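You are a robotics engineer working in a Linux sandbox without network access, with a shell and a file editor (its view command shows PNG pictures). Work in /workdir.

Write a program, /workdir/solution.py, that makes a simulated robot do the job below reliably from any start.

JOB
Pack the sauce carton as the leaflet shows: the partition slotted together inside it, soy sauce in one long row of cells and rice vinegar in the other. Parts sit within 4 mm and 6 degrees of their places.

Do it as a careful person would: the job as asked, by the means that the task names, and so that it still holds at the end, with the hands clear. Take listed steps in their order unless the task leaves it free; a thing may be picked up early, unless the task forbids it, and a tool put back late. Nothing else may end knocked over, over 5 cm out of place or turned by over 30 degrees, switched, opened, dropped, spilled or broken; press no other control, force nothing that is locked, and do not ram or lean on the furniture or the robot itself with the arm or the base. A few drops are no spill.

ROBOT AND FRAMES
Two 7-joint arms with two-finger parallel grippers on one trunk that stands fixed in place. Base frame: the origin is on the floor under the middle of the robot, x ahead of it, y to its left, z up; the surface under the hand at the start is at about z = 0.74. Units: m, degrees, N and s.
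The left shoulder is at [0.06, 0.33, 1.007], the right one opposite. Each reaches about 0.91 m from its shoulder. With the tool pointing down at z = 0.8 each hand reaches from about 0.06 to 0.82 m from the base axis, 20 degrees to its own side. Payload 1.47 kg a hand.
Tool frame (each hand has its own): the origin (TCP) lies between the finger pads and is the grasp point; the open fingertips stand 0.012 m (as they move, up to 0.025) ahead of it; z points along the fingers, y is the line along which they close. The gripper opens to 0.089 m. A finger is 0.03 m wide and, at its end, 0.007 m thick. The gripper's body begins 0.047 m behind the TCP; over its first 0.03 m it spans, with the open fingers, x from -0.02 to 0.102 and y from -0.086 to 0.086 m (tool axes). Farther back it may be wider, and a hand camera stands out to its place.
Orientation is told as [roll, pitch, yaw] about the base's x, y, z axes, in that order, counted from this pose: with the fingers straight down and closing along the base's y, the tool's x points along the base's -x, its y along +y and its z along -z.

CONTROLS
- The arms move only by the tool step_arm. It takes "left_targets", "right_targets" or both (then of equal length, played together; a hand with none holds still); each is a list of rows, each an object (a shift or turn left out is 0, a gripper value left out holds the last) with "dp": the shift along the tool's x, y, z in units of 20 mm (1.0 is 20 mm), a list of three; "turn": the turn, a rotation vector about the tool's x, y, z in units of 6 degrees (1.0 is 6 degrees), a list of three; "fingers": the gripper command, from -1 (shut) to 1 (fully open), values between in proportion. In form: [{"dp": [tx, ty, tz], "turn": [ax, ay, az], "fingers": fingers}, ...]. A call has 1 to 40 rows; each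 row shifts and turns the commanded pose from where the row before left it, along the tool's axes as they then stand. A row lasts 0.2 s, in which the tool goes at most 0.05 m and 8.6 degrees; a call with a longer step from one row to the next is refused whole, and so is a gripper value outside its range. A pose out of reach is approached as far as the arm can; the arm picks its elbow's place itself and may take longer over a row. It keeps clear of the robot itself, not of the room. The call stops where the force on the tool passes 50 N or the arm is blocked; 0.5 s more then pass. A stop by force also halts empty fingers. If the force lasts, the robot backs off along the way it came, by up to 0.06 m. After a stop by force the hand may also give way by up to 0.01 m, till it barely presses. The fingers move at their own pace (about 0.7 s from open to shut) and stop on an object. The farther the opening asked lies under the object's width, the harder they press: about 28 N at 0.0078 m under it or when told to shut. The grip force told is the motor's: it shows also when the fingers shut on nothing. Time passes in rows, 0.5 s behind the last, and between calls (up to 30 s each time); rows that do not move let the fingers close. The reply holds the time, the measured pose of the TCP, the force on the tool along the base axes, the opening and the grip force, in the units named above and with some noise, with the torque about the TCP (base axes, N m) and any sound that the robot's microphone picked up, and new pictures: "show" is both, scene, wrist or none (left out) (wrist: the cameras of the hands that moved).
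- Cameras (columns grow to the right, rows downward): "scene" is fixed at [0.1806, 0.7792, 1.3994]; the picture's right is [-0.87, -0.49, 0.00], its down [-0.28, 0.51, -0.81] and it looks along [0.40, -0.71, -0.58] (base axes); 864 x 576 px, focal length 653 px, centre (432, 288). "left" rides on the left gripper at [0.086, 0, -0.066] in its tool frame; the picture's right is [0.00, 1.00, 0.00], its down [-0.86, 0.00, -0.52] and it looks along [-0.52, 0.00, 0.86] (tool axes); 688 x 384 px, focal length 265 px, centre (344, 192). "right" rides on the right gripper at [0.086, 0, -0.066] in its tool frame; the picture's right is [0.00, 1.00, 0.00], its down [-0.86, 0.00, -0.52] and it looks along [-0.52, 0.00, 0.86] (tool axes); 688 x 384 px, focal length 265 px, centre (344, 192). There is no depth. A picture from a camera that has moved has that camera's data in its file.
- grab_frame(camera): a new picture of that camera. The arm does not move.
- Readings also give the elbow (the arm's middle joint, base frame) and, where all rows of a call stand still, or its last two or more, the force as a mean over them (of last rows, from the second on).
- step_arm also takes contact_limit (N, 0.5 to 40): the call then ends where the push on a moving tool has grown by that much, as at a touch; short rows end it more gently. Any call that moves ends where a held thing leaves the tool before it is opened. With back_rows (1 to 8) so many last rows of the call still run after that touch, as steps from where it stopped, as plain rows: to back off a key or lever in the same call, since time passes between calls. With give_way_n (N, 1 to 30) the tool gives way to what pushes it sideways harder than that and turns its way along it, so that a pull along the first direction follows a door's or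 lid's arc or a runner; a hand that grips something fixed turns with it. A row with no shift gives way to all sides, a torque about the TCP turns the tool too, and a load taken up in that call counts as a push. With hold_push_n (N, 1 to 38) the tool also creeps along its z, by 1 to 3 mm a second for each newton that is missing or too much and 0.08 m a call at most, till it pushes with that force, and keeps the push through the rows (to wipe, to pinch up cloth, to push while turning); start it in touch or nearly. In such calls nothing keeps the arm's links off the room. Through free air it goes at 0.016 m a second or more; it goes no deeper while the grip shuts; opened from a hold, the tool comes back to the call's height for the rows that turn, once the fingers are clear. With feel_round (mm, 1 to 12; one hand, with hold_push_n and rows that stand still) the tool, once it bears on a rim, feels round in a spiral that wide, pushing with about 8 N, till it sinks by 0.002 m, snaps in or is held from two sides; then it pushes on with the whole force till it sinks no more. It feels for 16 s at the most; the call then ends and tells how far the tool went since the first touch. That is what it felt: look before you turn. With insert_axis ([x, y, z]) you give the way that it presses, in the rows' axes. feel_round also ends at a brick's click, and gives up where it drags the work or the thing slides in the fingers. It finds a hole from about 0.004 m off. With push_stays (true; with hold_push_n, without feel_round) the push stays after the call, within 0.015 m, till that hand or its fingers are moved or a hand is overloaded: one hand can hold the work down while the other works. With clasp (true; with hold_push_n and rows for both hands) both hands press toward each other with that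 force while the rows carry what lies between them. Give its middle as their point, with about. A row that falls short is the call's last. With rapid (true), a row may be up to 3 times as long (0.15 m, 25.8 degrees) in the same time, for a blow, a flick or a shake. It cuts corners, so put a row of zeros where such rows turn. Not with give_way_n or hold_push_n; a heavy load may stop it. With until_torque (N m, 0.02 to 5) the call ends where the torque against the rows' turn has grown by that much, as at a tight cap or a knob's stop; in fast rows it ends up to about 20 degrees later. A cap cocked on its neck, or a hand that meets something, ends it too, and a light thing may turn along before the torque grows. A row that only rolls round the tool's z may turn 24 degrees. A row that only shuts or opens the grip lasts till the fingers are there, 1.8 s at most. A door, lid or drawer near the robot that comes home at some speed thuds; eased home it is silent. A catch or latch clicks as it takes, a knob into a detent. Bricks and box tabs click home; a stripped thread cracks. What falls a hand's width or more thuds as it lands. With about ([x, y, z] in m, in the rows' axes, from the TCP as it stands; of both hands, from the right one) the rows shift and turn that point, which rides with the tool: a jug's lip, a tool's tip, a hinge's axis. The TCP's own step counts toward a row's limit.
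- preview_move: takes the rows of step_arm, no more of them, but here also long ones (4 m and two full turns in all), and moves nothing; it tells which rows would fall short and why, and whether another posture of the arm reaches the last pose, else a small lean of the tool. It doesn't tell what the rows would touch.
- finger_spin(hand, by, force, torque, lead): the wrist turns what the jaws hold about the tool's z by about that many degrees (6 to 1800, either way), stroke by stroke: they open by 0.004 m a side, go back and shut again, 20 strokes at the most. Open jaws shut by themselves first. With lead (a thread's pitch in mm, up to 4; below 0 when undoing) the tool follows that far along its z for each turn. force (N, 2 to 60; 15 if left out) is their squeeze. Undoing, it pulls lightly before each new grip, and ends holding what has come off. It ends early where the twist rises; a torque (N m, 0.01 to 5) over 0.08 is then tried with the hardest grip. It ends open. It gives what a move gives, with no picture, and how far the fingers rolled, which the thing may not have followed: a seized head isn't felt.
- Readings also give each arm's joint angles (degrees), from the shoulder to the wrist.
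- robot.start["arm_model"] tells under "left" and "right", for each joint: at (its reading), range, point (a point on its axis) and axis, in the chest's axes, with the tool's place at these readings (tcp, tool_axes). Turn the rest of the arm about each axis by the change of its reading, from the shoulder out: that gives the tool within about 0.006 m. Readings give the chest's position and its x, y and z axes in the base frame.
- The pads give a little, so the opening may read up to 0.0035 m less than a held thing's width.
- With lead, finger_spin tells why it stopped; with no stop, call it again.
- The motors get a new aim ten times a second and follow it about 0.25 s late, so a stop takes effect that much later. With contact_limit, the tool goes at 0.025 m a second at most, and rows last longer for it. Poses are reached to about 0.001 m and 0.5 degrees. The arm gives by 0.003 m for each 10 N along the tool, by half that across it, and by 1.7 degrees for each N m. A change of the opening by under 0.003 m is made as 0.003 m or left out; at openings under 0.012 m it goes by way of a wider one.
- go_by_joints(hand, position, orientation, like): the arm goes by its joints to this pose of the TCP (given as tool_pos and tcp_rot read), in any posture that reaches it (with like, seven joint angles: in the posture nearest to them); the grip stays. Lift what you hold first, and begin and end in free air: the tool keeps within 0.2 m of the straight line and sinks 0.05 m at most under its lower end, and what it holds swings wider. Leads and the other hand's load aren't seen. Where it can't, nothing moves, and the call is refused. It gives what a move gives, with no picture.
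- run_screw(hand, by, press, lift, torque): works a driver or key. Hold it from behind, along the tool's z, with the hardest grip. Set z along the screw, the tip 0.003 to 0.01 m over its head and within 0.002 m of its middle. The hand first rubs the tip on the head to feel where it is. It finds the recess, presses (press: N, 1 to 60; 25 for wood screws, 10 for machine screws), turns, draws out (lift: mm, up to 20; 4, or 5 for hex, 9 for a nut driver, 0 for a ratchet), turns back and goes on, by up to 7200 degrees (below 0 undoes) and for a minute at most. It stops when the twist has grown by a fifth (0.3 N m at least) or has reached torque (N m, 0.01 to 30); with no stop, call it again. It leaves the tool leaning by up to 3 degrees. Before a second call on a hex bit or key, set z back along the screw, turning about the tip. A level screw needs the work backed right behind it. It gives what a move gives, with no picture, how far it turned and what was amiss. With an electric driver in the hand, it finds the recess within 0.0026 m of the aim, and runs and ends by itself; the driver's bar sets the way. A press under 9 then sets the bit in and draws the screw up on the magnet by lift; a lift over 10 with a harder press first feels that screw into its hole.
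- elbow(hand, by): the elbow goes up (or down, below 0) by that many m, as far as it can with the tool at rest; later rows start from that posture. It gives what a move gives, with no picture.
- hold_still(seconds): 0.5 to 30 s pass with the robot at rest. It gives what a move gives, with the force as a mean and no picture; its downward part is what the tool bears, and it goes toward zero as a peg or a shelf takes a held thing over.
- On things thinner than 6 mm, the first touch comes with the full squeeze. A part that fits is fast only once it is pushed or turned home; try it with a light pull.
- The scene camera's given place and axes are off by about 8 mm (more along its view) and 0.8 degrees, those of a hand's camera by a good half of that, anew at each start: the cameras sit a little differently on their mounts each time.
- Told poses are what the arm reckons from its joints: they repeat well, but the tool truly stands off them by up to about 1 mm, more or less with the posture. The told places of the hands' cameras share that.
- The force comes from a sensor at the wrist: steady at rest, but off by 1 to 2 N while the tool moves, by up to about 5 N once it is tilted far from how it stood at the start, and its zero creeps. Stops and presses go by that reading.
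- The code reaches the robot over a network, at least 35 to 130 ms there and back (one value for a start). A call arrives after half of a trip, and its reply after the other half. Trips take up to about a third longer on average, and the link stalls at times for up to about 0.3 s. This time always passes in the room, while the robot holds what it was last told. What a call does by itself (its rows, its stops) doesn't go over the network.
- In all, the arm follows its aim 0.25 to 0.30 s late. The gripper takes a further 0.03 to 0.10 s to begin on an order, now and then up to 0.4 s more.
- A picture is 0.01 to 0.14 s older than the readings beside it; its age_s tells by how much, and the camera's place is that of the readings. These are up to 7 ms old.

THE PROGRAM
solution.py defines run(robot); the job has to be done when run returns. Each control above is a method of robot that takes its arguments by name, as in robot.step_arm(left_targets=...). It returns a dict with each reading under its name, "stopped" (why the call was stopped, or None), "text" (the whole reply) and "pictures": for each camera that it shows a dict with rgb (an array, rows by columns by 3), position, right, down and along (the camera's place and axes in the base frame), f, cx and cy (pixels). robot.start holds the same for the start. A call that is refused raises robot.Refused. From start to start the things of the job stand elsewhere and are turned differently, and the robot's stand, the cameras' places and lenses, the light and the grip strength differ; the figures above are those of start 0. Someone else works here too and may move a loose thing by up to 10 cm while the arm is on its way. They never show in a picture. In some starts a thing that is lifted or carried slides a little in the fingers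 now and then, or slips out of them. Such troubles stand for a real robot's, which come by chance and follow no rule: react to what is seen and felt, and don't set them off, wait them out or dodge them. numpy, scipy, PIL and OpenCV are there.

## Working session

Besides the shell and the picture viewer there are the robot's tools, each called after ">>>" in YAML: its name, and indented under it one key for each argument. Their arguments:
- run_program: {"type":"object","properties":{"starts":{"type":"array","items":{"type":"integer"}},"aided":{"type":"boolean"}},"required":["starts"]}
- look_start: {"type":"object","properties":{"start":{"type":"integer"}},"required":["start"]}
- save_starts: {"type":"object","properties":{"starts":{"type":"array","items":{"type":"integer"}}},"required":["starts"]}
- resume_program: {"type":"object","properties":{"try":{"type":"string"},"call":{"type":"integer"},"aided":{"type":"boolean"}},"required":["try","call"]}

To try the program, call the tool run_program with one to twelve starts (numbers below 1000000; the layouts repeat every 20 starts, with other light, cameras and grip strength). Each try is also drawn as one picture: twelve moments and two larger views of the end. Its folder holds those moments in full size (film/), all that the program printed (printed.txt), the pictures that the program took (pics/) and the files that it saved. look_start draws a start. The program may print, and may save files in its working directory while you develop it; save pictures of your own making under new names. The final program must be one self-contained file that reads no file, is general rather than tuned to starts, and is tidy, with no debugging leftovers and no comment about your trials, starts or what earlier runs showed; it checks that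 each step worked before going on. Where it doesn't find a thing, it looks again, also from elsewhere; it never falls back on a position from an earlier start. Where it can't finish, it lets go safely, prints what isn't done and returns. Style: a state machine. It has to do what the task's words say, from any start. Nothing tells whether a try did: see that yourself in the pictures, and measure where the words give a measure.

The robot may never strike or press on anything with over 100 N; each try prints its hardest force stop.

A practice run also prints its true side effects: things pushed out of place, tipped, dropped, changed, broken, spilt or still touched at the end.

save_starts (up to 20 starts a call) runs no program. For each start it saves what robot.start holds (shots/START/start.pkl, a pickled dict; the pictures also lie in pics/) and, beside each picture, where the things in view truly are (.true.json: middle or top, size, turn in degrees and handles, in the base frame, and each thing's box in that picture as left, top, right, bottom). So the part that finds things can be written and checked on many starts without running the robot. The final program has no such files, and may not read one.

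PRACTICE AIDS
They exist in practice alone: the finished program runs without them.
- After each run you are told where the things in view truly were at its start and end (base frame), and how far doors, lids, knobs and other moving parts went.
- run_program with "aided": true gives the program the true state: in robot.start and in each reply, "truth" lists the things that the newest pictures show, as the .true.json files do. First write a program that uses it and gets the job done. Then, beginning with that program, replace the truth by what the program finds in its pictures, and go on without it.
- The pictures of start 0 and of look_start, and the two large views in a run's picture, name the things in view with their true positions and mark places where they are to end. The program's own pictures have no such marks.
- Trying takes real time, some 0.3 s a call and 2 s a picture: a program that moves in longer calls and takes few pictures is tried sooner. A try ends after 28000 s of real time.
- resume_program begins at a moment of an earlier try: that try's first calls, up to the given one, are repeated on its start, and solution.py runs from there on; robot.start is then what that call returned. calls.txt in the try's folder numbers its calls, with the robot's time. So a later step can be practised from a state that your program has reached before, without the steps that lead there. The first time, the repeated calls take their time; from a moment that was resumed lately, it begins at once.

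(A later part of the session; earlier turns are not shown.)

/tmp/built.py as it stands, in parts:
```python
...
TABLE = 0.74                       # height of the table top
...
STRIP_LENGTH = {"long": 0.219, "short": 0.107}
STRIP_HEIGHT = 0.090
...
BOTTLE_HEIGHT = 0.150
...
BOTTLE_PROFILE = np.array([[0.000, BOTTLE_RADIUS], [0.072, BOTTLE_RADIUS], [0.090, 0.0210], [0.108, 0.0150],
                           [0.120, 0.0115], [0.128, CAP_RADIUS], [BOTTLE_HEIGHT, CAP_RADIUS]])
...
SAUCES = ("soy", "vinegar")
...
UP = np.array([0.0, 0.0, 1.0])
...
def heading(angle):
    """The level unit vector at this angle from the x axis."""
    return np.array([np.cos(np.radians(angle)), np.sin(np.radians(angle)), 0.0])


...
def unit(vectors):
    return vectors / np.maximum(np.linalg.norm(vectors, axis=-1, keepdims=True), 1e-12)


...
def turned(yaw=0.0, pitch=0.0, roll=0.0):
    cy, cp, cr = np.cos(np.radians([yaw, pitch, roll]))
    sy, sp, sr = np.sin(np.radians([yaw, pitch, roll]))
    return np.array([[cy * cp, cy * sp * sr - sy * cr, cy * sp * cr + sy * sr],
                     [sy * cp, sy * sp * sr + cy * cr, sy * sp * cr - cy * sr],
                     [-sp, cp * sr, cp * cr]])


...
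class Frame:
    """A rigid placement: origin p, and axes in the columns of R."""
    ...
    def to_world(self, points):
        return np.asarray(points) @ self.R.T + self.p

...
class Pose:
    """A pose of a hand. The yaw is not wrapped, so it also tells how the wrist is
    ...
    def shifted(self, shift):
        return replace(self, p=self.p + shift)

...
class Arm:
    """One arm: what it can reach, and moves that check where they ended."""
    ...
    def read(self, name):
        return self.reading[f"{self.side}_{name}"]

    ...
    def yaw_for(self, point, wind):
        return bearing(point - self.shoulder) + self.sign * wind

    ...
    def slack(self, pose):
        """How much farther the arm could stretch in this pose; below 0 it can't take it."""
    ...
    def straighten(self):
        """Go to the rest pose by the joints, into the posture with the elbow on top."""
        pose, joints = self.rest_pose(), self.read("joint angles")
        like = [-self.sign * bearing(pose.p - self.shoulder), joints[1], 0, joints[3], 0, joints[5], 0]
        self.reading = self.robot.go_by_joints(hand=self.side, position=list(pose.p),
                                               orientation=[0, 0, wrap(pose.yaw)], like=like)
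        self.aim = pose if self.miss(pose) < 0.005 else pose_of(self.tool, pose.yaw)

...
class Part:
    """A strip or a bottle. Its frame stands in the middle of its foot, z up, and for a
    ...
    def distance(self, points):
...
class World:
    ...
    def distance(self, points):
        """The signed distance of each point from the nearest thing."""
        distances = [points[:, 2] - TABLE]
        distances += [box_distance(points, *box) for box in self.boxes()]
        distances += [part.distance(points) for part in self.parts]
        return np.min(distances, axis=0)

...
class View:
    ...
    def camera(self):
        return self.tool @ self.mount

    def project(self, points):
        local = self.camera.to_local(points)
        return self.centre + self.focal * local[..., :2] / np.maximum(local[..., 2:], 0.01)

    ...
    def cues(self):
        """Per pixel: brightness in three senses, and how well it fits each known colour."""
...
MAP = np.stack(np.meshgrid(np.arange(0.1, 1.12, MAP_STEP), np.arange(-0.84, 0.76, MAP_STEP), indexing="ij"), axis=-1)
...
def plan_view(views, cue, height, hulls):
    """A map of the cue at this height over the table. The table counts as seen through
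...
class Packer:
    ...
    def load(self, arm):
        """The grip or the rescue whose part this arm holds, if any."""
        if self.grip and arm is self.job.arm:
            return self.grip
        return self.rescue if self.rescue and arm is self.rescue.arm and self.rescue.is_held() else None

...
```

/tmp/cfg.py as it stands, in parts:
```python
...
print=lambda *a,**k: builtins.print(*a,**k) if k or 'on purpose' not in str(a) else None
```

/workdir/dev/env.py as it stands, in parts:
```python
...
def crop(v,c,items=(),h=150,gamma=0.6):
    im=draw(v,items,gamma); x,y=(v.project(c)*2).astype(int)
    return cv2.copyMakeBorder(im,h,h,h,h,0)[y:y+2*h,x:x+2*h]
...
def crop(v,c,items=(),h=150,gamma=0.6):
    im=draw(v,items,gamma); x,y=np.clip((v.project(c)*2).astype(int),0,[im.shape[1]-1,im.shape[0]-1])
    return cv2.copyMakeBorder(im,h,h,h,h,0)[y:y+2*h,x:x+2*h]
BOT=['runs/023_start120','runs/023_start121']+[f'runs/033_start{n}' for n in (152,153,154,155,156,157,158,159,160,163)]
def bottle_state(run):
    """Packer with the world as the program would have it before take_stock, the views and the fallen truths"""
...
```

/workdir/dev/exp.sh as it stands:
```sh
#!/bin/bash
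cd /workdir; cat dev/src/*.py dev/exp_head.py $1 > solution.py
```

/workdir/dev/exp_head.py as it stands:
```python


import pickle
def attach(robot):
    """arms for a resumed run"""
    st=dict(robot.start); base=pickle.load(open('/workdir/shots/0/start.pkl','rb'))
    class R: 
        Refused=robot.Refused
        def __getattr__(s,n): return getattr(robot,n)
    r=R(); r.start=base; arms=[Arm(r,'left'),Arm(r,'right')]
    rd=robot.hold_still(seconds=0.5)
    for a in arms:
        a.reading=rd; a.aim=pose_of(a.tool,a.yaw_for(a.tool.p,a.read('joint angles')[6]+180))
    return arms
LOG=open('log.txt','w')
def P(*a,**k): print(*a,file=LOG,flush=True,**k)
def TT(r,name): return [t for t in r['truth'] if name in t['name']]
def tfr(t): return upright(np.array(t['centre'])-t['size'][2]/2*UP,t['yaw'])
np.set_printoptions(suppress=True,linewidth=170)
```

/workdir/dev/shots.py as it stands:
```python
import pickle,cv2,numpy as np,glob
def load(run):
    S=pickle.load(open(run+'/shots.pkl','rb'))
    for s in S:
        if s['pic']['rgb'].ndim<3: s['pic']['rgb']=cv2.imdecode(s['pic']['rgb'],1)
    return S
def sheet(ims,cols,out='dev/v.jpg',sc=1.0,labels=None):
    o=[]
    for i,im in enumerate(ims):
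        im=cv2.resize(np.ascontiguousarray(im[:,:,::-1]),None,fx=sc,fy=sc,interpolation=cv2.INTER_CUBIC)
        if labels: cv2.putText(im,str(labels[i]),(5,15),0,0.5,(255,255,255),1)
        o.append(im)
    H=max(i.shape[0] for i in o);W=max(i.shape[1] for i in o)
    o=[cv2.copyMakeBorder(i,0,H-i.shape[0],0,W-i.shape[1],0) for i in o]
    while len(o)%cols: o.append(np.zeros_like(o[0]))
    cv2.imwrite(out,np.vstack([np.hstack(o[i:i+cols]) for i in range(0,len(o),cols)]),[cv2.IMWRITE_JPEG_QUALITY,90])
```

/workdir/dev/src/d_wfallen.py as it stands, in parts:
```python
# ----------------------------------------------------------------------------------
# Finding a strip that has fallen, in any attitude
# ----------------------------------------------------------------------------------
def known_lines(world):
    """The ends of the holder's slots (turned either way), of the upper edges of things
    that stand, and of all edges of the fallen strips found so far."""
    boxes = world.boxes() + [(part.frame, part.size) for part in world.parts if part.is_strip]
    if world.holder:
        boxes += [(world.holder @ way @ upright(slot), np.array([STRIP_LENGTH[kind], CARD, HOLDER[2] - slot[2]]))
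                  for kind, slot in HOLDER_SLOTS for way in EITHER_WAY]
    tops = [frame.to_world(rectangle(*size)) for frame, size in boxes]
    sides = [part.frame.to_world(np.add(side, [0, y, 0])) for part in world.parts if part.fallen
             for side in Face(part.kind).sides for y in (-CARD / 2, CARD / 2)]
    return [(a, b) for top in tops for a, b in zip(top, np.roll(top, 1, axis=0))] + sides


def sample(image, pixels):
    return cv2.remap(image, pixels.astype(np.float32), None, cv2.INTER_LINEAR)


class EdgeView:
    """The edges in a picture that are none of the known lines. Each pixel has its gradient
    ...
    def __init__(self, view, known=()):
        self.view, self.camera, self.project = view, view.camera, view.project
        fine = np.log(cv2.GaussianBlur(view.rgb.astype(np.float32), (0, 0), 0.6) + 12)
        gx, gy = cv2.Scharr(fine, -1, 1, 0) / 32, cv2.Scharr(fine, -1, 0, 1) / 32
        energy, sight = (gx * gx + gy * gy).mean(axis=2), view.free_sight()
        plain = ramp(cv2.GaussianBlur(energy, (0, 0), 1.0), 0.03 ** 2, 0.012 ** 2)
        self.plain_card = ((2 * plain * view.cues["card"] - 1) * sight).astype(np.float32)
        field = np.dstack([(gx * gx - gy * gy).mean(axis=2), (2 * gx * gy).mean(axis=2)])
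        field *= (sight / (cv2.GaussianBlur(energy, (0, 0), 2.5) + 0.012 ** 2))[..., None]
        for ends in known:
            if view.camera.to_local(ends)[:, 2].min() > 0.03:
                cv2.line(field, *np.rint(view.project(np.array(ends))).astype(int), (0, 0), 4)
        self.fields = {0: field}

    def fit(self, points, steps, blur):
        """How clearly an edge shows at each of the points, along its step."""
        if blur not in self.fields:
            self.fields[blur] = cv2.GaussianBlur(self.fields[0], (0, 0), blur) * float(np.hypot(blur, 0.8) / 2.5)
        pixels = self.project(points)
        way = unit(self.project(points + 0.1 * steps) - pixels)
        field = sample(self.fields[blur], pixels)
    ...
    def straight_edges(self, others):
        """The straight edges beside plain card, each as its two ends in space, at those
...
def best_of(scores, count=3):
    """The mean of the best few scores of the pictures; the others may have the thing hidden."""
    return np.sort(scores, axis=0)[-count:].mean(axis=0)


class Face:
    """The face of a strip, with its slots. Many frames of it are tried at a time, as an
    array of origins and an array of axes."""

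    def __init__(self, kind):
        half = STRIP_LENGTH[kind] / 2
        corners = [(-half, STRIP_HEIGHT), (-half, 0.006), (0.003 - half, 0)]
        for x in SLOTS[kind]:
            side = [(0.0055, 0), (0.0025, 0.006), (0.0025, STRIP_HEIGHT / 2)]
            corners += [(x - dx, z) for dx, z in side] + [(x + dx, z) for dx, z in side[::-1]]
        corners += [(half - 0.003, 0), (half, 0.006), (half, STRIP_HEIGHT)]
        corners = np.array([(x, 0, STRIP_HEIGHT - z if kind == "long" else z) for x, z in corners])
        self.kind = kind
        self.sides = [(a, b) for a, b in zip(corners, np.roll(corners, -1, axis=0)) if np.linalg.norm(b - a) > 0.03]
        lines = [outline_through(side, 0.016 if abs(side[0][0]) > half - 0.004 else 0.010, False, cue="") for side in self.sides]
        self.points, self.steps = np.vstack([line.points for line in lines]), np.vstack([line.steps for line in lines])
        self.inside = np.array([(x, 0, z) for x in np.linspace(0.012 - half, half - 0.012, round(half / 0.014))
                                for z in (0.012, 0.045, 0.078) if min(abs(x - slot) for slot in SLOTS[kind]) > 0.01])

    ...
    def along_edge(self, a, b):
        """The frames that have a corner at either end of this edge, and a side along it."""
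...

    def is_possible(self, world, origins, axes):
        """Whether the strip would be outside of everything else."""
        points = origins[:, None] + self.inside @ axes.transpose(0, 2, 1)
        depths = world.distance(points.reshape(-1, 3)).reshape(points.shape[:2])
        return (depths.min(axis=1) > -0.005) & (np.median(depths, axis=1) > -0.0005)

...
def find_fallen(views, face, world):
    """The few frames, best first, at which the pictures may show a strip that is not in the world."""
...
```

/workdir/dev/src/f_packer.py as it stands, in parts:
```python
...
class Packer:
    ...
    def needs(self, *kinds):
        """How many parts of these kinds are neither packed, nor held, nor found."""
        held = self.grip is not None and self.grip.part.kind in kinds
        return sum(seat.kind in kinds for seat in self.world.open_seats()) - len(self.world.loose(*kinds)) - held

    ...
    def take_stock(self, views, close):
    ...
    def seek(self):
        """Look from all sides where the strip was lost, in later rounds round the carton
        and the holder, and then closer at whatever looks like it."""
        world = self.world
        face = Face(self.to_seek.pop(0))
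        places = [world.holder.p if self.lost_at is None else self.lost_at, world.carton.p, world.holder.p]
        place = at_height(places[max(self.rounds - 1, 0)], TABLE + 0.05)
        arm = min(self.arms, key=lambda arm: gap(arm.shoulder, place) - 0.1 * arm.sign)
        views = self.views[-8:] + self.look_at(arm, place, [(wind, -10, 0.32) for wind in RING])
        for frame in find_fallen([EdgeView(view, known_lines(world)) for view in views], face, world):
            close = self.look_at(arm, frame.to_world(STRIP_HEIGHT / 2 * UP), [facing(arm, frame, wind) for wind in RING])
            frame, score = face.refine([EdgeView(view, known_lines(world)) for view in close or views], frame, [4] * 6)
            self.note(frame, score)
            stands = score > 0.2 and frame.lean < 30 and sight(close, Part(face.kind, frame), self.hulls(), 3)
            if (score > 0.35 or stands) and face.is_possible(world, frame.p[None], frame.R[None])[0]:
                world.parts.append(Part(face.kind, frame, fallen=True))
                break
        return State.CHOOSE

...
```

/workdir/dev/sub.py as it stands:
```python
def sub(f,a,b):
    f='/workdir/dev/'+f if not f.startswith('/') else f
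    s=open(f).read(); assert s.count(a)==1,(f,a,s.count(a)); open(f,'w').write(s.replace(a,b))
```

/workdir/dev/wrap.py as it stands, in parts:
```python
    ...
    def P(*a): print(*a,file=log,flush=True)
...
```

```bash
cd /workdir/dev; cp -r src /tmp/src_before_body; cat > /tmp/edit1.py <<'EOF'
exec(open('/workdir/dev/sub.py').read())
s=open('/workdir/dev/src/d_wfallen.py').read()
head=s[:s.index('class Face:')]
head=head.replace("# Finding a strip that has fallen, in any attitude","# Finding a part that has fallen, in any attitude")
head=head.replace("""for part in world.parts if part.fallen
             for side""","""for part in world.parts if part.fallen and part.is_strip
             for side""")
tail='''class Shape:
    """The looks of a kind of part. Many frames of it are tried at a time, as an array of
    origins and an array of axes. A subclass gives `middle` and `inside` (points of the
    part), `guesses` at its frame and their `scores` in a picture."""

    def is_possible(self, world, origins, axes):
        """Whether the part would be outside of everything else."""
        points = origins[:, None] + self.inside @ axes.transpose(0, 2, 1)
        depths = world.distance(points.reshape(-1, 3)).reshape(points.shape[:2])
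        return (depths.min(axis=1) > -0.005) & (np.median(depths, axis=1) > -0.0005)

    def refine(self, views, frame, spread, blurs=(2.0, 2.0, 1.0, 1.0, 0.6)):
        """The frame near this one that fits best, and its score. For each blur, tries close
        in on the best so far from `spread` (mm and degrees, along and about its own axes)."""
        random, mean = np.random.default_rng(0), np.zeros(6)
        for blur in blurs:
            scatter = np.diag(np.square(spread)) * blur / 2
            for _ in range(7):
                tried = np.vstack([mean, random.multivariate_normal(mean, scatter, 200)])
                axes = frame.R @ Rotation.from_rotvec(tried[:, 3:], degrees=True).as_matrix()
                origins = frame.to_world(self.middle + tried[:, :3] / 1000) - axes @ self.middle
                scores = best_of([self.scores(view, origins, axes, blur) for view in views])
                best = tried[np.argsort(scores)[-12:]]
                mean, scatter = best[-1], 0.3 * scatter + 0.7 * np.cov(best.T)
        return Frame(origins[scores.argmax()], axes[scores.argmax()]), scores.max()

    def find(self, views, world):
        """The few frames, best first, at which the pictures may show a part that is not in the world."""
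        guesses = list(self.guesses(views, world))
        if not guesses:
            return []
        origins, axes = map(np.array, zip(*guesses))
        scores = best_of([self.scores(view, origins, axes, 2.0) for view in views]) * self.is_possible(world, origins, axes)
        fits = []
        for _ in range(16):
            k = scores.argmax()
            frame, score = self.refine(views, Frame(origins[k], axes[k]), [3] * 6, (2.0, 1.0))
            if score > 0.25 and self.is_possible(world, frame.p[None], frame.R[None])[0]:
                fits.append((score, frame))
            scores[np.linalg.norm(origins - origins[k], axis=1) + 0.1 * np.linalg.norm(axes[:, :, 2] - axes[k, :, 2], axis=1) < 0.015] = -1
        frames = [frame for _, frame in sorted(fits, key=lambda fit: -fit[0])]
        return [frame for k, frame in enumerate(frames) if all(np.linalg.norm(frame.p - other.p) > 0.02 for other in frames[:k])][:3]


class Face(Shape):
    """The face of a strip, with its slots."""

    middle = STRIP_HEIGHT / 2 * UP

'''
face=s[s.index("    def __init__(self, kind):\n        half = STRIP_LENGTH"):s.index("    def is_possible(self")]
face+='''    def guesses(self, views, world):
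        for view in views:
            others = [other for other in views if np.linalg.norm(other.camera.p - view.camera.p) > 0.03]
            for a, b in view.straight_edges(others):
                origins, axes = self.along_edge(a, b)
                if len(origins):
                    yield from ((origins[k], axes[k]) for k in np.argsort(self.scores(view, origins, axes, 2.0))[-8:])


class Body(Shape):
    """The outside of a bottle. It has its colour on the rims of its label, and from its neck up."""

    middle = BOTTLE_HEIGHT / 2 * UP
    heights = np.array([0.003, 0.013, 0.024, 0.060, 0.073, 0.088, 0.102, 0.116, 0.130, 0.146])
    coloured = np.array([0, 0, 1, 1, 0, 0, 0, 1, 1, 1], bool)
    radii = np.interp(heights, *BOTTLE_PROFILE.T)[:, None]
    inside = np.vstack([0.7 * radii * heading(a) + heights[:, None] * UP for a in range(0, 360, 90)])

    def __init__(self, kind):
        self.kind = kind

    def scores(self, view, origins, axes, blur):
        axis = axes[:, None, :, 2]
        centres = origins[:, None] + self.heights[:, None] * axis
        aside = self.radii * unit(np.cross(axis, view.camera.p - centres))
        near = np.cross(aside, axis)
        surface = np.hstack([centres + np.sin(a) * aside + np.cos(a) * near for a in (-0.9, 0, 0.9)])
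        beside = np.hstack([centres + side * (aside + 0.005 * unit(aside)) for side in (1, -1)])
        colour = view.colour(self.kind, surface, blur)
        coloured = np.tile(self.coloured, 3)
        looks = (colour[:, coloured].mean(axis=1) - colour[:, ~coloured].mean(axis=1)
                 - view.colour(self.kind, beside, blur).mean(axis=1) - view.colour("table", surface, blur).mean(axis=1))
        outline = view.fit(np.hstack([centres + aside, centres - aside]), 0.01 * axis, blur).mean(axis=1)
        return 0.6 * looks + 0.25 * outline

    def guesses(self, views, world):
        """All attitudes, with the neck or the label where no known bottle explains its colour."""
        hulls = [hull for part in world.parts if part.kind == self.kind for hull in part.hulls()]
        levels = np.arange(0.02, 0.16, 0.015)
        colour = np.array([cv2.blur(plan_view([view.view for view in views], self.kind, level, hulls), (5, 5)) for level in levels])
        points = np.array([np.dstack([MAP, np.full(MAP.shape[:2], TABLE + level)]) for level in levels])[colour > 0.15]
        colour = colour[colour > 0.15] * (world.distance(points) > 0.004)
        axes = np.array([turned(yaw, lean) for lean in range(6, 180, 12) for yaw in np.arange(0, 360, 12 / np.sin(np.radians(lean)))])
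        for _ in range(min(12, len(points))):
            point = points[colour.argmax()]
            colour[np.linalg.norm(points - point, axis=1) < 0.02] = -1
            for anchor in (0.130, 0.060, 0.024):
                origins = point - anchor * axes[:, :, 2]
                scores = best_of([self.scores(view, origins, axes, 2.0) for view in views])
                yield from ((origins[k], axes[k]) for k in np.argsort(scores)[-8:])


'''
open('/workdir/dev/src/d_wfallen.py','w').write(head+tail+face)
sub('src/d_wfallen.py','''        self.fields = {0: field}

''','''        self.fields = {0: field}

    def colour(self, cue, points, blur):
        if (cue, blur) not in self.fields:
            self.fields[cue, blur] = cv2.GaussianBlur(self.view.cues[cue], (0, 0), blur)
        return sample(self.fields[cue, blur], self.project(points))

''')
sub('src/f_packer.py','find_fallen([EdgeView(view, known_lines(world)) for view in views], face, world)','face.find([EdgeView(view, known_lines(world)) for view in views], world)')
EOF
python3 /tmp/edit1.py
cat > /tmp/t17.py <<'EOF'
exec(open('/workdir/dev/env.py').read())
ims=[]; res={}
for run in BOT:
    pk,V,close,F=bottle_state(run); pk.take_stock(V,close); W=pk.world; W.parts=[p for p in W.parts if not p.is_lying]
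    print(run[-3:],[(t['name'][:4],np.round(t['centre'],3),t['tilt']) for t in F])
    for kind in SAUCES:
        for _ in range(pk.needs(kind)):
            t0=time.time(); E=[EdgeView(v,known_lines(W)) for v in V]; B=Body(kind); fr=B.find(E,W)
            for k,f in enumerate(fr):
                f,sc=B.refine(E,f,[3]*6); c=f.to_world(B.middle); t=min(F,key=lambda t:np.linalg.norm(t['centre']-c))
                print('    ',kind,'%.2f'%sc,'err',np.round((c-t['centre'])*1e3,1),'lean %d/%d'%(f.lean,t['tilt']),'%.1fs'%(time.time()-t0))
                if k==0: best=f
            if fr: W.parts.append(Part(kind,best,fallen=True))
    res[run]=W
pickle.dump(res,open('/tmp/botworlds2.pkl','wb'))
EOF
cd /workdir; python3 /tmp/t17.py
```

```text
Traceback (most recent call last):
  File "/tmp/t17.py", line 1, in <module>
    exec(open('/workdir/dev/env.py').read())
    ~~~~^^^^^^^^^^^^^^^^^^^^^^^^^^^^^^^^^^^^
  File "<string>", line 7, in <module>
  File "/tmp/built.py", line 1093, in <module>
    class Body(Shape):
  File "/tmp/built.py", line 1100, in Body
    inside = np.vstack([0.7 * radii * heading(a) + heights[:, None] * UP for a in range(0, 360, 90)])
                              ^^^^^
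NameError: name 'radii' is not defined
```

```bash
cd /workdir/dev; python3 - <<'EOF'
exec(open('/workdir/dev/sub.py').read())
sub('src/d_wfallen.py','''    inside = np.vstack([0.7 * radii * heading(a) + heights[:, None] * UP for a in range(0, 360, 90)])

    def __init__(self, kind):
        self.kind = kind
''','''
    def __init__(self, kind):
        self.kind = kind
        self.inside = np.vstack([0.7 * self.radii * heading(a) + self.heights[:, None] * UP for a in range(0, 360, 90)])
''')
EOF
cd /workdir; python3 /tmp/t17.py
```

```text
120 [('soy ', array([ 0.573, -0.093,  0.817]), 15)]
     soy 0.54 err [-0.4 -0.   2.2] lean 15/15 4.1s
     soy 0.35 err [10.4 -6.3  5.2] lean 156/15 4.4s
     soy 0.32 err [ 30.2  15.5 124.9] lean 164/15 4.8s
121 [('soy ', array([ 0.668, -0.09 ,  0.764]), 90), ('rice', array([ 0.467, -0.1  ,  0.764]), 90)]
     soy 0.58 err [-0.5 -0.8 -1. ] lean 91/90 4.2s
     vinegar 0.59 err [2.7 0.2 0. ] lean 90/90 4.1s
     vinegar 0.33 err [-112.    12.3   11.9] lean 101/90 4.5s
     vinegar 0.33 err [-113.    10.     3.5] lean 92/90 4.9s
152 [('rice', array([0.536, 0.115, 0.79 ]), 90)]
     vinegar 0.64 err [ 1.1  1.3 -1.3] lean 89/90 5.2s
153 [('soy ', array([ 0.528, -0.336,  0.764]), 90)]
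     soy 0.56 err [ 0.3 -1.8 -1.2] lean 89/90 5.0s
     soy 0.31 err [-99.  300.1 186.4] lean 163/90 5.4s
     soy 0.31 err [ -7.  -20.   -9.4] lean 76/90 5.9s
154 [('soy ', array([ 0.442, -0.043,  0.81 ]), 41)]
     soy 0.41 err [ 8.1 51.5  8.3] lean 21/41 5.1s
     soy 0.39 err [-8.3 67.3 -9. ] lean 41/41 5.5s
     soy 0.38 err [-9.3 45.1  4.6] lean 5/41 5.9s
155 [('soy ', array([0.827, 0.034, 0.763]), 90)]
     soy 0.57 err [-0.3 -0.8  0.5] lean 93/90 5.0s
     soy 0.57 err [-0.3 -0.6  0.6] lean 92/90 5.5s
     soy 0.41 err [11.5 24.6  1.8] lean 90/90 5.9s
156 [('soy ', array([ 0.473, -0.129,  0.764]), 90)]
     soy 0.47 err [ 0.1 -0.7  1.8] lean 91/90 4.6s
157 [('rice', array([ 0.587, -0.134,  0.763]), 90)]
     vinegar 0.60 err [-0.  -0.4 -0.1] lean 89/90 5.1s
158 [('rice', array([0.696, 0.156, 0.764]), 90)]
     vinegar 0.72 err [ 0.7  0.6 -1.2] lean 89/90 5.1s
159 [('rice', array([0.405, 0.246, 0.763]), 90)]
     vinegar 0.69 err [0.4 0.8 0.1] lean 89/90 5.0s
160 [('soy ', array([0.655, 0.19 , 0.799]), 131)]
     soy 0.55 err [-0.5  1.   1.2] lean 130/131 5.0s
     soy 0.27 err [-269.3 -276.    48.1] lean 171/131 5.4s
163 [('soy ', array([ 0.409, -0.08 ,  0.764]), 90)]
     soy 0.57 err [-0.  -0.4  1. ] lean 90/90 5.0s
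     soy 0.42 err [-18.   15.    0.4] lean 90/90 5.4s
     soy 0.41 err [-107.    19.4    0.4] lean 90/90 5.8s
```

```bash
cd /workdir; cat > /tmp/t18.py <<'EOF'
exec(open('/workdir/dev/env.py').read())
pk,V,close,F=bottle_state('runs/033_start154'); pk.take_stock(V,close); W=pk.world
print(F,[(p.kind,np.round(p.frame.p,3),p.seat is not None) for p in W.parts])
c=np.array(F[0]['centre'])
ims=[crop(v,c,[(c[None],(0,255,0))],h=170) for v in V if (np.abs(v.project(c)-[344,192])<[330,185]).all()]
print(len(ims)); sheet(ims[:8],4)
EOF
python3 /tmp/t18.py; grep -n "def sheet" -A8 dev/shots.py
```

```text
[{'name': 'soy sauce bottle', 'centre': [0.442, -0.043, 0.81], 'size': [0.048, 0.048, 0.15], 'yaw': 159.0, 'tilt': 41, 'foot_top_z': [0.731, 0.888]}] [('long', array([0.391, 0.048, 0.744]), True), ('short', array([0.335, 0.055, 0.744]), True), ('short', array([0.446, 0.042, 0.744]), True), ('soy', array([0.479, 0.064, 0.744]), True), ('short', array([0.391, 0.047, 0.744]), True), ('soy', array([ 0.354, -0.427,  0.74 ]), False), ('soy', array([ 0.504, -0.386,  0.74 ]), False), ('vinegar', array([ 0.514, -0.478,  0.74 ]), False), ('vinegar', array([ 0.562, -0.   ,  0.74 ]), False), ('vinegar', array([ 0.434, -0.293,  0.74 ]), False), ('vinegar', array([ 0.307, -0.138,  0.74 ]), False)]
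10
7:def sheet(ims,cols,out='dev/v.jpg',sc=1.0,labels=None):
8-    o=[]
9-    for i,im in enumerate(ims):
10-        im=cv2.resize(np.ascontiguousarray(im[:,:,::-1]),None,fx=sc,fy=sc,interpolation=cv2.INTER_CUBIC)
11-        if labels: cv2.putText(im,str(labels[i]),(5,15),0,0.5,(255,255,255),1)
12-        o.append(im)
13-    H=max(i.shape[0] for i in o);W=max(i.shape[1] for i in o)
14-    o=[cv2.copyMakeBorder(i,0,H-i.shape[0],0,W-i.shape[1],0) for i in o]
15-    while len(o)%cols: o.append(np.zeros_like(o[0]))
```

View /workdir/dev/v.jpg

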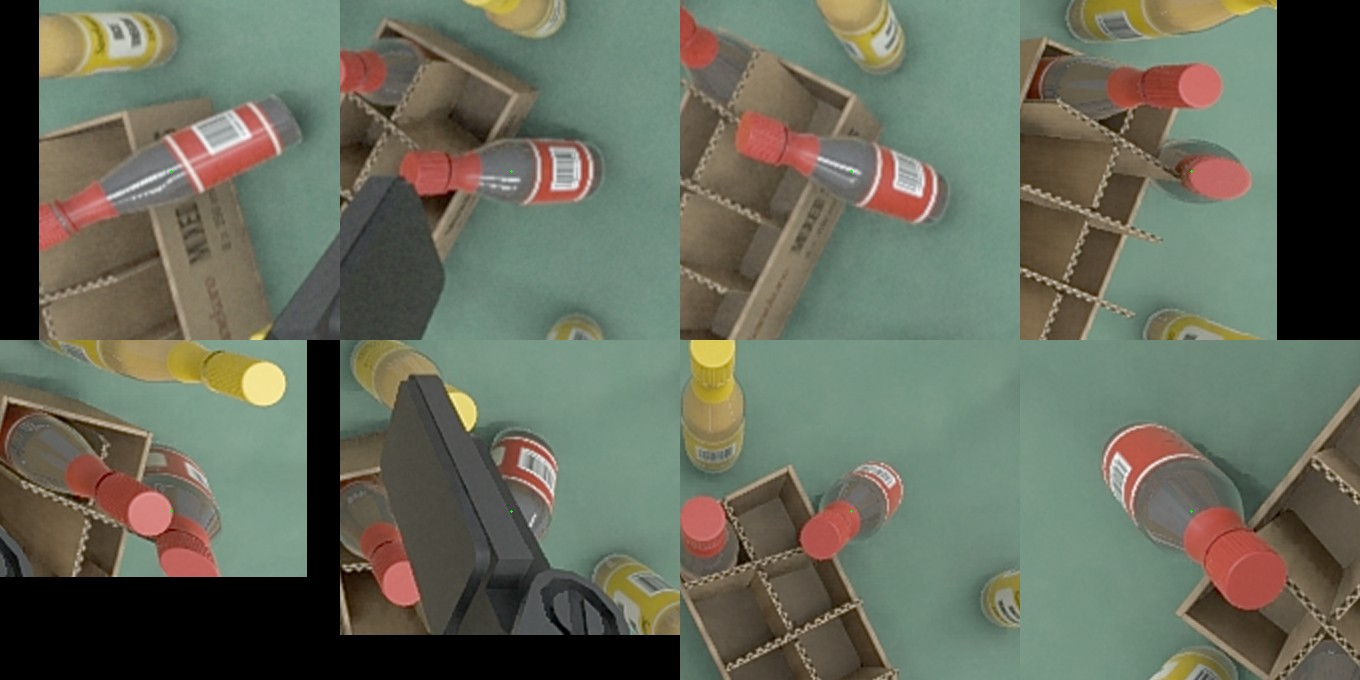

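```bash
cd /workdir; cat > /tmp/t18.py <<'EOF'
exec(open('/workdir/dev/env.py').read())
pk,V,close,F=bottle_state('runs/033_start154'); pk.take_stock(V,close); W=pk.world
c=np.array(F[0]['centre']); E=[EdgeView(v,known_lines(W)) for v in V]; B=Body('soy')
axes=np.array([turned(y,41) for y in range(0,360,5)]); o=c-axes@B.middle
sc=best_of([B.scores(v,o,axes,2.0) for v in E]); k=sc.argmax(); print(k*5,sc[k],B.is_possible(W,o[k:k+1],axes[k:k+1]))
f,s=B.refine(E,Frame(o[k],axes[k]),[3]*6); print(s,f.lean,f.to_world(B.middle)-c,B.is_possible(W,f.p[None],f.R[None]),W.distance(f.to_world(B.inside)).min())
G=list(B.guesses(E,W)); O,A=map(np.array,zip(*G)); S=best_of([B.scores(v,O,A,2.0) for v in E]); ok=B.is_possible(W,O,A)
d=np.linalg.norm(O+A@B.middle-c,axis=1)
for k in np.argsort(-S)[:12]: print('%.2f'%S[k],ok[k],'%.3f'%d[k])
print(d.min(),S[d.argmin()])
EOF
python3 /tmp/t18.py
```

```text
100 0.4926832210701222 [ True]
0.5807516372040875 41.5383732841036 [-0.00001014  0.00051083  0.00203468] [ True] 0.0054166409232272355
0.34 False 0.054
0.34 False 0.060
0.33 False 0.023
0.33 True 0.072
0.32 False 0.050
0.32 False 0.063
0.32 True 0.061
0.32 False 0.063
0.31 False 0.042
0.23 True 0.063
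0.23 True 0.027
0.22 False 0.014
0.003138012999367582 0.08142837879910012
```

```bash
cd /workdir; cat >> /tmp/t18.py <<'EOF'
print('cap',f.to_world(0.13*UP),'label',f.to_world(0.043*UP))
hulls=[h for p in W.parts if p.kind=='soy' for h in p.hulls()]
levels = np.arange(0.02, 0.16, 0.015)
colour = np.array([cv2.blur(plan_view(V, 'soy', level, hulls), (5, 5)) for level in levels])
points = np.array([np.dstack([MAP, np.full(MAP.shape[:2], TABLE + level)]) for level in levels])[colour > 0.15]
colour = colour[colour > 0.15] * (W.distance(points) > 0.004)
for _ in range(24):
    p=points[colour.argmax()]; print(np.round(p,3),'%.2f'%colour.max(),end=' | '); colour[np.linalg.norm(points-p,axis=1)<0.02]=-1
EOF
python3 /tmp/t18.py | tail -2
```

```text
cap [ 0.43550436 -0.00659875  0.85320283] label [ 0.44576324 -0.06337086  0.7880823 ]
[ 0.436 -0.008  0.85 ] 0.98 | [ 0.504 -0.384  0.895] 0.91 | [ 0.444 -0.02   0.835] 0.89 | [0.428 0.004 0.865] 0.86 | [ 0.356 -0.428  0.895] 0.85 | [ 0.432 -0.012  0.88 ] 0.76 | [ 0.44  -0.004  0.82 ] 0.75 | [ 0.432 -0.028  0.85 ] 0.69 | [0.428 0.004 0.895] 0.65 | [ 0.44  -0.056  0.76 ] 0.64 | [ 0.432 -0.076  0.805] 0.61 | [ 0.36  -0.392  0.805] 0.61 | [ 0.436 -0.032  0.82 ] 0.59 | [ 0.448 -0.032  0.775] 0.58 | [ 0.456 -0.044  0.76 ] 0.57 | [0.44  0.012 0.85 ] 0.56 | [ 0.436 -0.088  0.775] 0.56 | [ 0.424 -0.016  0.835] 0.55 | [0.428 0.004 0.835] 0.55 | [ 0.488 -0.396  0.895] 0.54 | [0.448 0.    0.865] 0.54 | [ 0.448 -0.024  0.805] 0.52 | [0.472 0.048 0.895] 0.51 | [ 0.44  -0.044  0.79 ] 0.51 | 
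```

```bash
cd /workdir; cat >> /tmp/t18.py <<'EOF'
print()
p=np.array([0.436,-0.008,0.85])
axes = np.array([turned(yaw, lean) for lean in range(6, 180, 12) for yaw in np.arange(0, 360, 12 / np.sin(np.radians(lean)))])
o=p-0.13*axes[:,:,2]; sc=best_of([B.scores(v,o,axes,2.0) for v in E]); ang=np.degrees(np.arccos(axes[:,:,2]@f.R[:,2]))
for k in np.argsort(ang)[:5]: print('%.1f %.2f'%(ang[k],sc[k]))
print([('%.0f %.2f'%(ang[k],sc[k])) for k in np.argsort(-sc)[:8]])
print(len(G),[np.round(x,2) for x in S[:24]], np.round(O[:3]+0.13*A[:3,:,2],3))
EOF
python3 /tmp/t18.py | tail -12
```

```text
0.003138012999367582 0.08142837879910012
cap [ 0.43550436 -0.00659875  0.85320283] label [ 0.44576324 -0.06337086  0.7880823 ]
[ 0.436 -0.008  0.85 ] 0.98 | [ 0.504 -0.384  0.895] 0.91 | [ 0.444 -0.02   0.835] 0.89 | [0.428 0.004 0.865] 0.86 | [ 0.356 -0.428  0.895] 0.85 | [ 0.432 -0.012  0.88 ] 0.76 | [ 0.44  -0.004  0.82 ] 0.75 | [ 0.432 -0.028  0.85 ] 0.69 | [0.428 0.004 0.895] 0.65 | [ 0.44  -0.056  0.76 ] 0.64 | [ 0.432 -0.076  0.805] 0.61 | [ 0.36  -0.392  0.805] 0.61 | [ 0.436 -0.032  0.82 ] 0.59 | [ 0.448 -0.032  0.775] 0.58 | [ 0.456 -0.044  0.76 ] 0.57 | [0.44  0.012 0.85 ] 0.56 | [ 0.436 -0.088  0.775] 0.56 | [ 0.424 -0.016  0.835] 0.55 | [0.428 0.004 0.835] 0.55 | [ 0.488 -0.396  0.895] 0.54 | [0.448 0.    0.865] 0.54 | [ 0.448 -0.024  0.805] 0.52 | [0.472 0.048 0.895] 0.51 | [ 0.44  -0.044  0.79 ] 0.51 | 
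4.9 0.31
7.1 0.22
11.8 0.28
12.7 0.30
15.0 0.21
['59 0.34', '67 0.34', '25 0.33', '83 0.33', '55 0.32', '71 0.32', '71 0.32', '46 0.31']
288 [np.float64(0.31), np.float64(0.32), np.float64(0.32), np.float64(0.32), np.float64(0.33), np.float64(0.33), np.float64(0.34), np.float64(0.34), np.float64(0.09), np.float64(0.09), np.float64(0.1), np.float64(0.1), np.float64(0.1), np.float64(0.12), np.float64(0.13), np.float64(0.14), np.float64(0.06), np.float64(0.06), np.float64(0.06), np.float64(0.06), np.float64(0.07), np.float64(0.08), np.float64(0.08), np.float64(0.09)] [[ 0.436 -0.008  0.85 ]
 [ 0.436 -0.008  0.85 ]
 [ 0.436 -0.008  0.85 ]]
```

```bash
cd /workdir/dev; python3 - <<'EOF'
exec(open('/workdir/dev/sub.py').read())
sub('src/d_wfallen.py','''    heights = np.array([0.003, 0.013, 0.024, 0.060, 0.073, 0.088, 0.102, 0.116, 0.130, 0.146])
    coloured = np.array([0, 0, 1, 1, 0, 0, 0, 1, 1, 1], bool)
''','''    heights = np.array([0.003, 0.013, 0.024, 0.036, 0.048, 0.060, 0.073, 0.088, 0.102, 0.116, 0.130, 0.146])
    coloured = (heights > 0.020) & (heights < 0.066) | (heights > 0.110)
''')
sub('src/d_wfallen.py','''It has its colour on the rims of its label, and from its neck up.''','''It has its colour on its label, and from its neck up.''')
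sub('src/d_wfallen.py','''            for anchor in (0.130, 0.060, 0.024):
                origins = point - anchor * axes[:, :, 2]
                scores = best_of([self.scores(view, origins, axes, 2.0) for view in views])
''','''            for anchor in (0.130, 0.043):
                origins = point - anchor * axes[:, :, 2]
                scores = best_of([self.scores(view, origins, axes, 2.0) for view in views]) * self.is_possible(world, origins, axes)
''')
sub('src/d_wfallen.py','for lean in range(6, 180, 12) for yaw in np.arange(0, 360, 12 / np.sin','for lean in range(10, 180, 10) for yaw in np.arange(0, 360, 10 / np.sin')
sub('src/d_wfallen.py','range(min(12, len(points)))','range(min(16, len(points)))')
EOF
cd /workdir; python3 /tmp/t17.py
```

```text
120 [('soy ', array([ 0.573, -0.093,  0.817]), 15)]
     soy 0.50 err [-0.3  0.   2.2] lean 15/15 5.7s
     soy 0.29 err [13.3  5.3 19. ] lean 155/15 6.2s
     soy 0.29 err [ 11.  -11.4   3.1] lean 154/15 6.6s
121 [('soy ', array([ 0.668, -0.09 ,  0.764]), 90), ('rice', array([ 0.467, -0.1  ,  0.764]), 90)]
     soy 0.45 err [-0.3 -1.2 -0.6] lean 91/90 5.5s
     vinegar 0.57 err [3.3 1.4 1. ] lean 92/90 5.4s
152 [('rice', array([0.536, 0.115, 0.79 ]), 90)]
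     vinegar 0.49 err [ 1.  -1.3 -4.1] lean 87/90 6.6s
153 [('soy ', array([ 0.528, -0.336,  0.764]), 90)]
     soy 0.51 err [ 0.4 -1.8 -0.9] lean 89/90 6.5s
154 [('soy ', array([ 0.442, -0.043,  0.81 ]), 41)]
     soy 0.51 err [0.3 0.4 1.3] lean 41/41 6.4s
     soy 0.37 err [-7.7 19.5 -4. ] lean 109/41 6.9s
     soy 0.35 err [-12.7  13.5  19.4] lean 134/41 7.4s
155 [('soy ', array([0.827, 0.034, 0.763]), 90)]
     soy 0.59 err [ 0.3 -1.   1.1] lean 94/90 6.5s
     soy 0.38 err [11.3 24.8  2.1] lean 90/90 6.9s
156 [('soy ', array([ 0.473, -0.129,  0.764]), 90)]
     soy 0.42 err [ 0.1 -0.7  1.8] lean 90/90 6.0s
157 [('rice', array([ 0.587, -0.134,  0.763]), 90)]
     vinegar 0.46 err [-0.1 -0.6 -0.6] lean 89/90 6.4s
     vinegar 0.46 err [-0.1 -0.6 -0.4] lean 89/90 6.9s
158 [('rice', array([0.696, 0.156, 0.764]), 90)]
     vinegar 0.62 err [ 1.1 -2.2 -0.2] lean 92/90 6.6s
     vinegar 0.31 err [-10.9 114.8   5.1] lean 94/90 7.0s
     vinegar 0.31 err [-11.  114.8   5.1] lean 93/90 7.5s
159 [('rice', array([0.405, 0.246, 0.763]), 90)]
     vinegar 0.59 err [ 2.  -1.1  1.3] lean 91/90 6.3s
160 [('soy ', array([0.655, 0.19 , 0.799]), 131)]
     soy 0.46 err [-0.4  0.5  1.6] lean 130/131 6.5s
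163 [('soy ', array([ 0.409, -0.08 ,  0.764]), 90)]
     soy 0.55 err [1.3 0.8 0.1] lean 90/90 6.4s
     soy 0.30 err [-107.4   19.2    0.4] lean 90/90 6.8s
```

```bash
cd /workdir; ls dev; python3 - <<'EOF'
import pickle,numpy as np
s=pickle.load(open('shots/0/start.pkl','rb')); m=s['arm_model']['right']
for k,v in m.items(): print(k,np.round(np.array(v),3).tolist())
EOF
sed -n 1,60p dev/kin.py 2>/dev/null | cut -c1-170
```

```text
aided1.py
aided2.py
brief.sh
build.sh
cond.py
env.py
exp.sh
exp_head.py
exp_posture.py
exp_release.py
layouts.py
lib0.py
lib1.py
m0.jpg
m12.jpg
m16.jpg
m4.jpg
m8.jpg
mont.py
shots.py
src
src_old
sub.py
v.jpg
v125.jpg
v131.jpg
view.py
wrap.py
at [83.13, -26.41, -47.91, 114.19, -19.65, 84.48, -139.59]
range [[-175.0, 175.0], [-116.0, 118.0], [-175.0, 175.0], [-3.0, 181.0], [-175.0, 175.0], [-95.0, 178.0], [-175.0, 175.0]]
point [[0.06, -0.33, 0.0], [0.06, -0.33, 0.0], [0.044, -0.459, 0.262], [0.087, -0.433, 0.278], [0.369, -0.227, 0.318], [0.369, -0.227, 0.318], [0.427, -0.178, 0.221]]
axis [[0.0, 0.0, 1.0], [-0.993, 0.12, 0.0], [-0.053, -0.442, 0.896], [-0.586, 0.74, 0.33], [0.759, 0.644, -0.095], [-0.647, 0.762, -0.005], [0.004, -0.003, -1.0]]Traceback (most recent call last):
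    return bound(*args, **kwds)
numpy._core._exceptions._UFuncOutputCastingError: Cannot cast ufunc 'multiply' output from dtype('float64') to dtype('bool') with casting rule 'same_kind'

During handling of the above exception, another exception occurred:

Traceback (most recent call last):
  File "<stdin>", line 3, in <module>
numpy._core._exceptions._UFuncOutputCastingError: Cannot cast ufunc 'multiply' output from dtype('float64') to dtype('bool') with casting rule 'same_kind'
```

```bash
cd /workdir; cat > /tmp/e1.py <<'EOF'
def run(robot):
    arms=[Arm(robot,'left'),Arm(robot,'right')]
    for a in arms: a.straighten()
    a=arms[1]
    for p in ([0.40,-0.10,0.81],[0.55,-0.30,0.81],[0.70,-0.05,0.81]):
        p=np.array(p)
        for pitch in (-75,-60,-45,45,60,75):
            line=[]
            for wind in (40,70,100,130,180,230,260,290,320):
                pose=Pose(p,a.yaw_for(p,wind),pitch)
                if a.slack(pose)<0: line.append(' - '); continue
                rows=[r for r,_ in a.rows([pose.shifted(0.1*UP),pose],0.05,12.0)]
                r=robot.preview_move(right_targets=rows); t=r['text']
                line.append(' ok' if 'short' not in t else ' XX')
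                if 'short' in t or (pitch,wind)==(45,180): P('      ',wind,t[:230].replace('\n',' '))
            P(p,pitch,''.join(line))
EOF
dev/exp.sh /tmp/e1.py
```

```text
(no output)
```

>>> run_program:
  starts: [0]

```text
start 0: the program ran to its end; ended at 25 s after 133 calls; force stops 0; side effects: none; picture: runs/034_start0/film.png
truly, at the start (base frame, m): open sauce carton middle [0.552, 0.093, 0.773], turned -92.0 degrees; long partition strip middle [0.558, 0.373, 0.795], turned -84.0 degrees; short partition strip middle [0.504, 0.309, 0.795], turned -84.0 degrees; short partition strip middle [0.616, 0.437, 0.795], turned -84.0 degrees; short partition strip middle [0.437, 0.419, 0.795], turned -84.0 degrees; soy sauce bottle middle [0.683, 0.085, 0.815], turned 11.0 degrees; soy sauce bottle middle [0.597, -0.27, 0.815], turned 43.0 degrees; soy sauce bottle middle [0.388, -0.099, 0.815], turned -134.0 degrees; soy sauce bottle middle [0.428, 0.098, 0.815], turned -21.0 degrees; rice vinegar bottle middle [0.677, -0.181, 0.815], turned 83.0 degrees; rice vinegar bottle middle [0.51, -0.094, 0.815], turned 28.0 degrees; rice vinegar bottle middle [0.709, -0.288, 0.815], turned -13.0 degrees; rice vinegar bottle middle [0.627, -0.071, 0.815], turned 166.0 degrees; strip holder middle [0.533, 0.37, 0.753], turned -84.0 degrees
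truly, at the end (base frame, m): open sauce carton middle [0.552, 0.093, 0.773], turned -92.0 degrees; long partition strip middle [0.558, 0.373, 0.795], turned -84.0 degrees; short partition strip middle [0.504, 0.309, 0.795], turned -84.0 degrees; short partition strip middle [0.616, 0.437, 0.795], turned -84.0 degrees; short partition strip middle [0.437, 0.419, 0.795], turned -84.0 degrees; soy sauce bottle middle [0.683, 0.085, 0.815], turned 11.0 degrees; soy sauce bottle middle [0.597, -0.27, 0.815], turned 43.0 degrees; soy sauce bottle middle [0.388, -0.099, 0.815], turned -134.0 degrees; soy sauce bottle middle [0.428, 0.098, 0.815], turned -21.0 degrees; rice vinegar bottle middle [0.677, -0.181, 0.815], turned 83.0 degrees; rice vinegar bottle middle [0.51, -0.094, 0.815], turned 28.0 degrees; rice vinegar bottle middle [0.709, -0.288, 0.815], turned -13.0 degrees; rice vinegar bottle middle [0.627, -0.071, 0.815], turned 166.0 degrees; strip holder middle [0.533, 0.37, 0.753], turned -84.0 degrees
```

```bash
cd /workdir; cut -c1-250 runs/034_start0/log.txt | grep -v '^      ' ; grep '^      ' runs/034_start0/log.txt | head -8 | cut -c1-260
```

```text
[ 0.4  -0.1   0.81] -75  ok ok ok ok ok ok ok ok ok
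[ 0.4  -0.1   0.81] -60  ok ok ok ok ok ok ok ok ok
[ 0.4  -0.1   0.81] -45  ok ok ok ok ok ok ok ok ok
[ 0.4  -0.1   0.81] 45  ok ok ok ok ok ok ok ok ok
[ 0.4  -0.1   0.81] 60  ok ok ok ok ok ok ok ok ok
[ 0.4  -0.1   0.81] 75  ok ok ok ok XX ok ok ok ok
[ 0.55 -0.3   0.81] -75  ok ok ok ok -  ok ok ok ok
[ 0.55 -0.3   0.81] -60  ok ok ok ok -  ok ok ok ok
[ 0.55 -0.3   0.81] -45  ok ok ok ok ok ok ok ok ok
[ 0.55 -0.3   0.81] 45  ok ok ok ok ok ok ok ok ok
[ 0.55 -0.3   0.81] 60  ok ok ok ok ok ok ok ok ok
[ 0.55 -0.3   0.81] 75  -  ok ok ok ok ok ok ok - 
[ 0.7  -0.05  0.81] -75  ok ok -  -  -  -  -  ok ok
[ 0.7  -0.05  0.81] -60  ok ok -  -  -  -  -  ok ok
[ 0.7  -0.05  0.81] -45  ok ok -  -  -  -  -  ok ok
[ 0.7  -0.05  0.81] 45  -  -  ok ok ok ok ok -  - 
[ 0.7  -0.05  0.81] 60  -  -  ok ok ok ok ok -  - 
[ 0.7  -0.05  0.81] 75  -  -  ok ok ok ok ok -  - 
       180 every row is in reach
       180 right hand would fall short: row 11, 12 (row 11: joint 5 at its end (1 is at the shoulder); short by 0.05 m and 0.0 degrees; another posture of the arm reaches the last pose)
       180 every row is in reach
       180 every row is in reach
```

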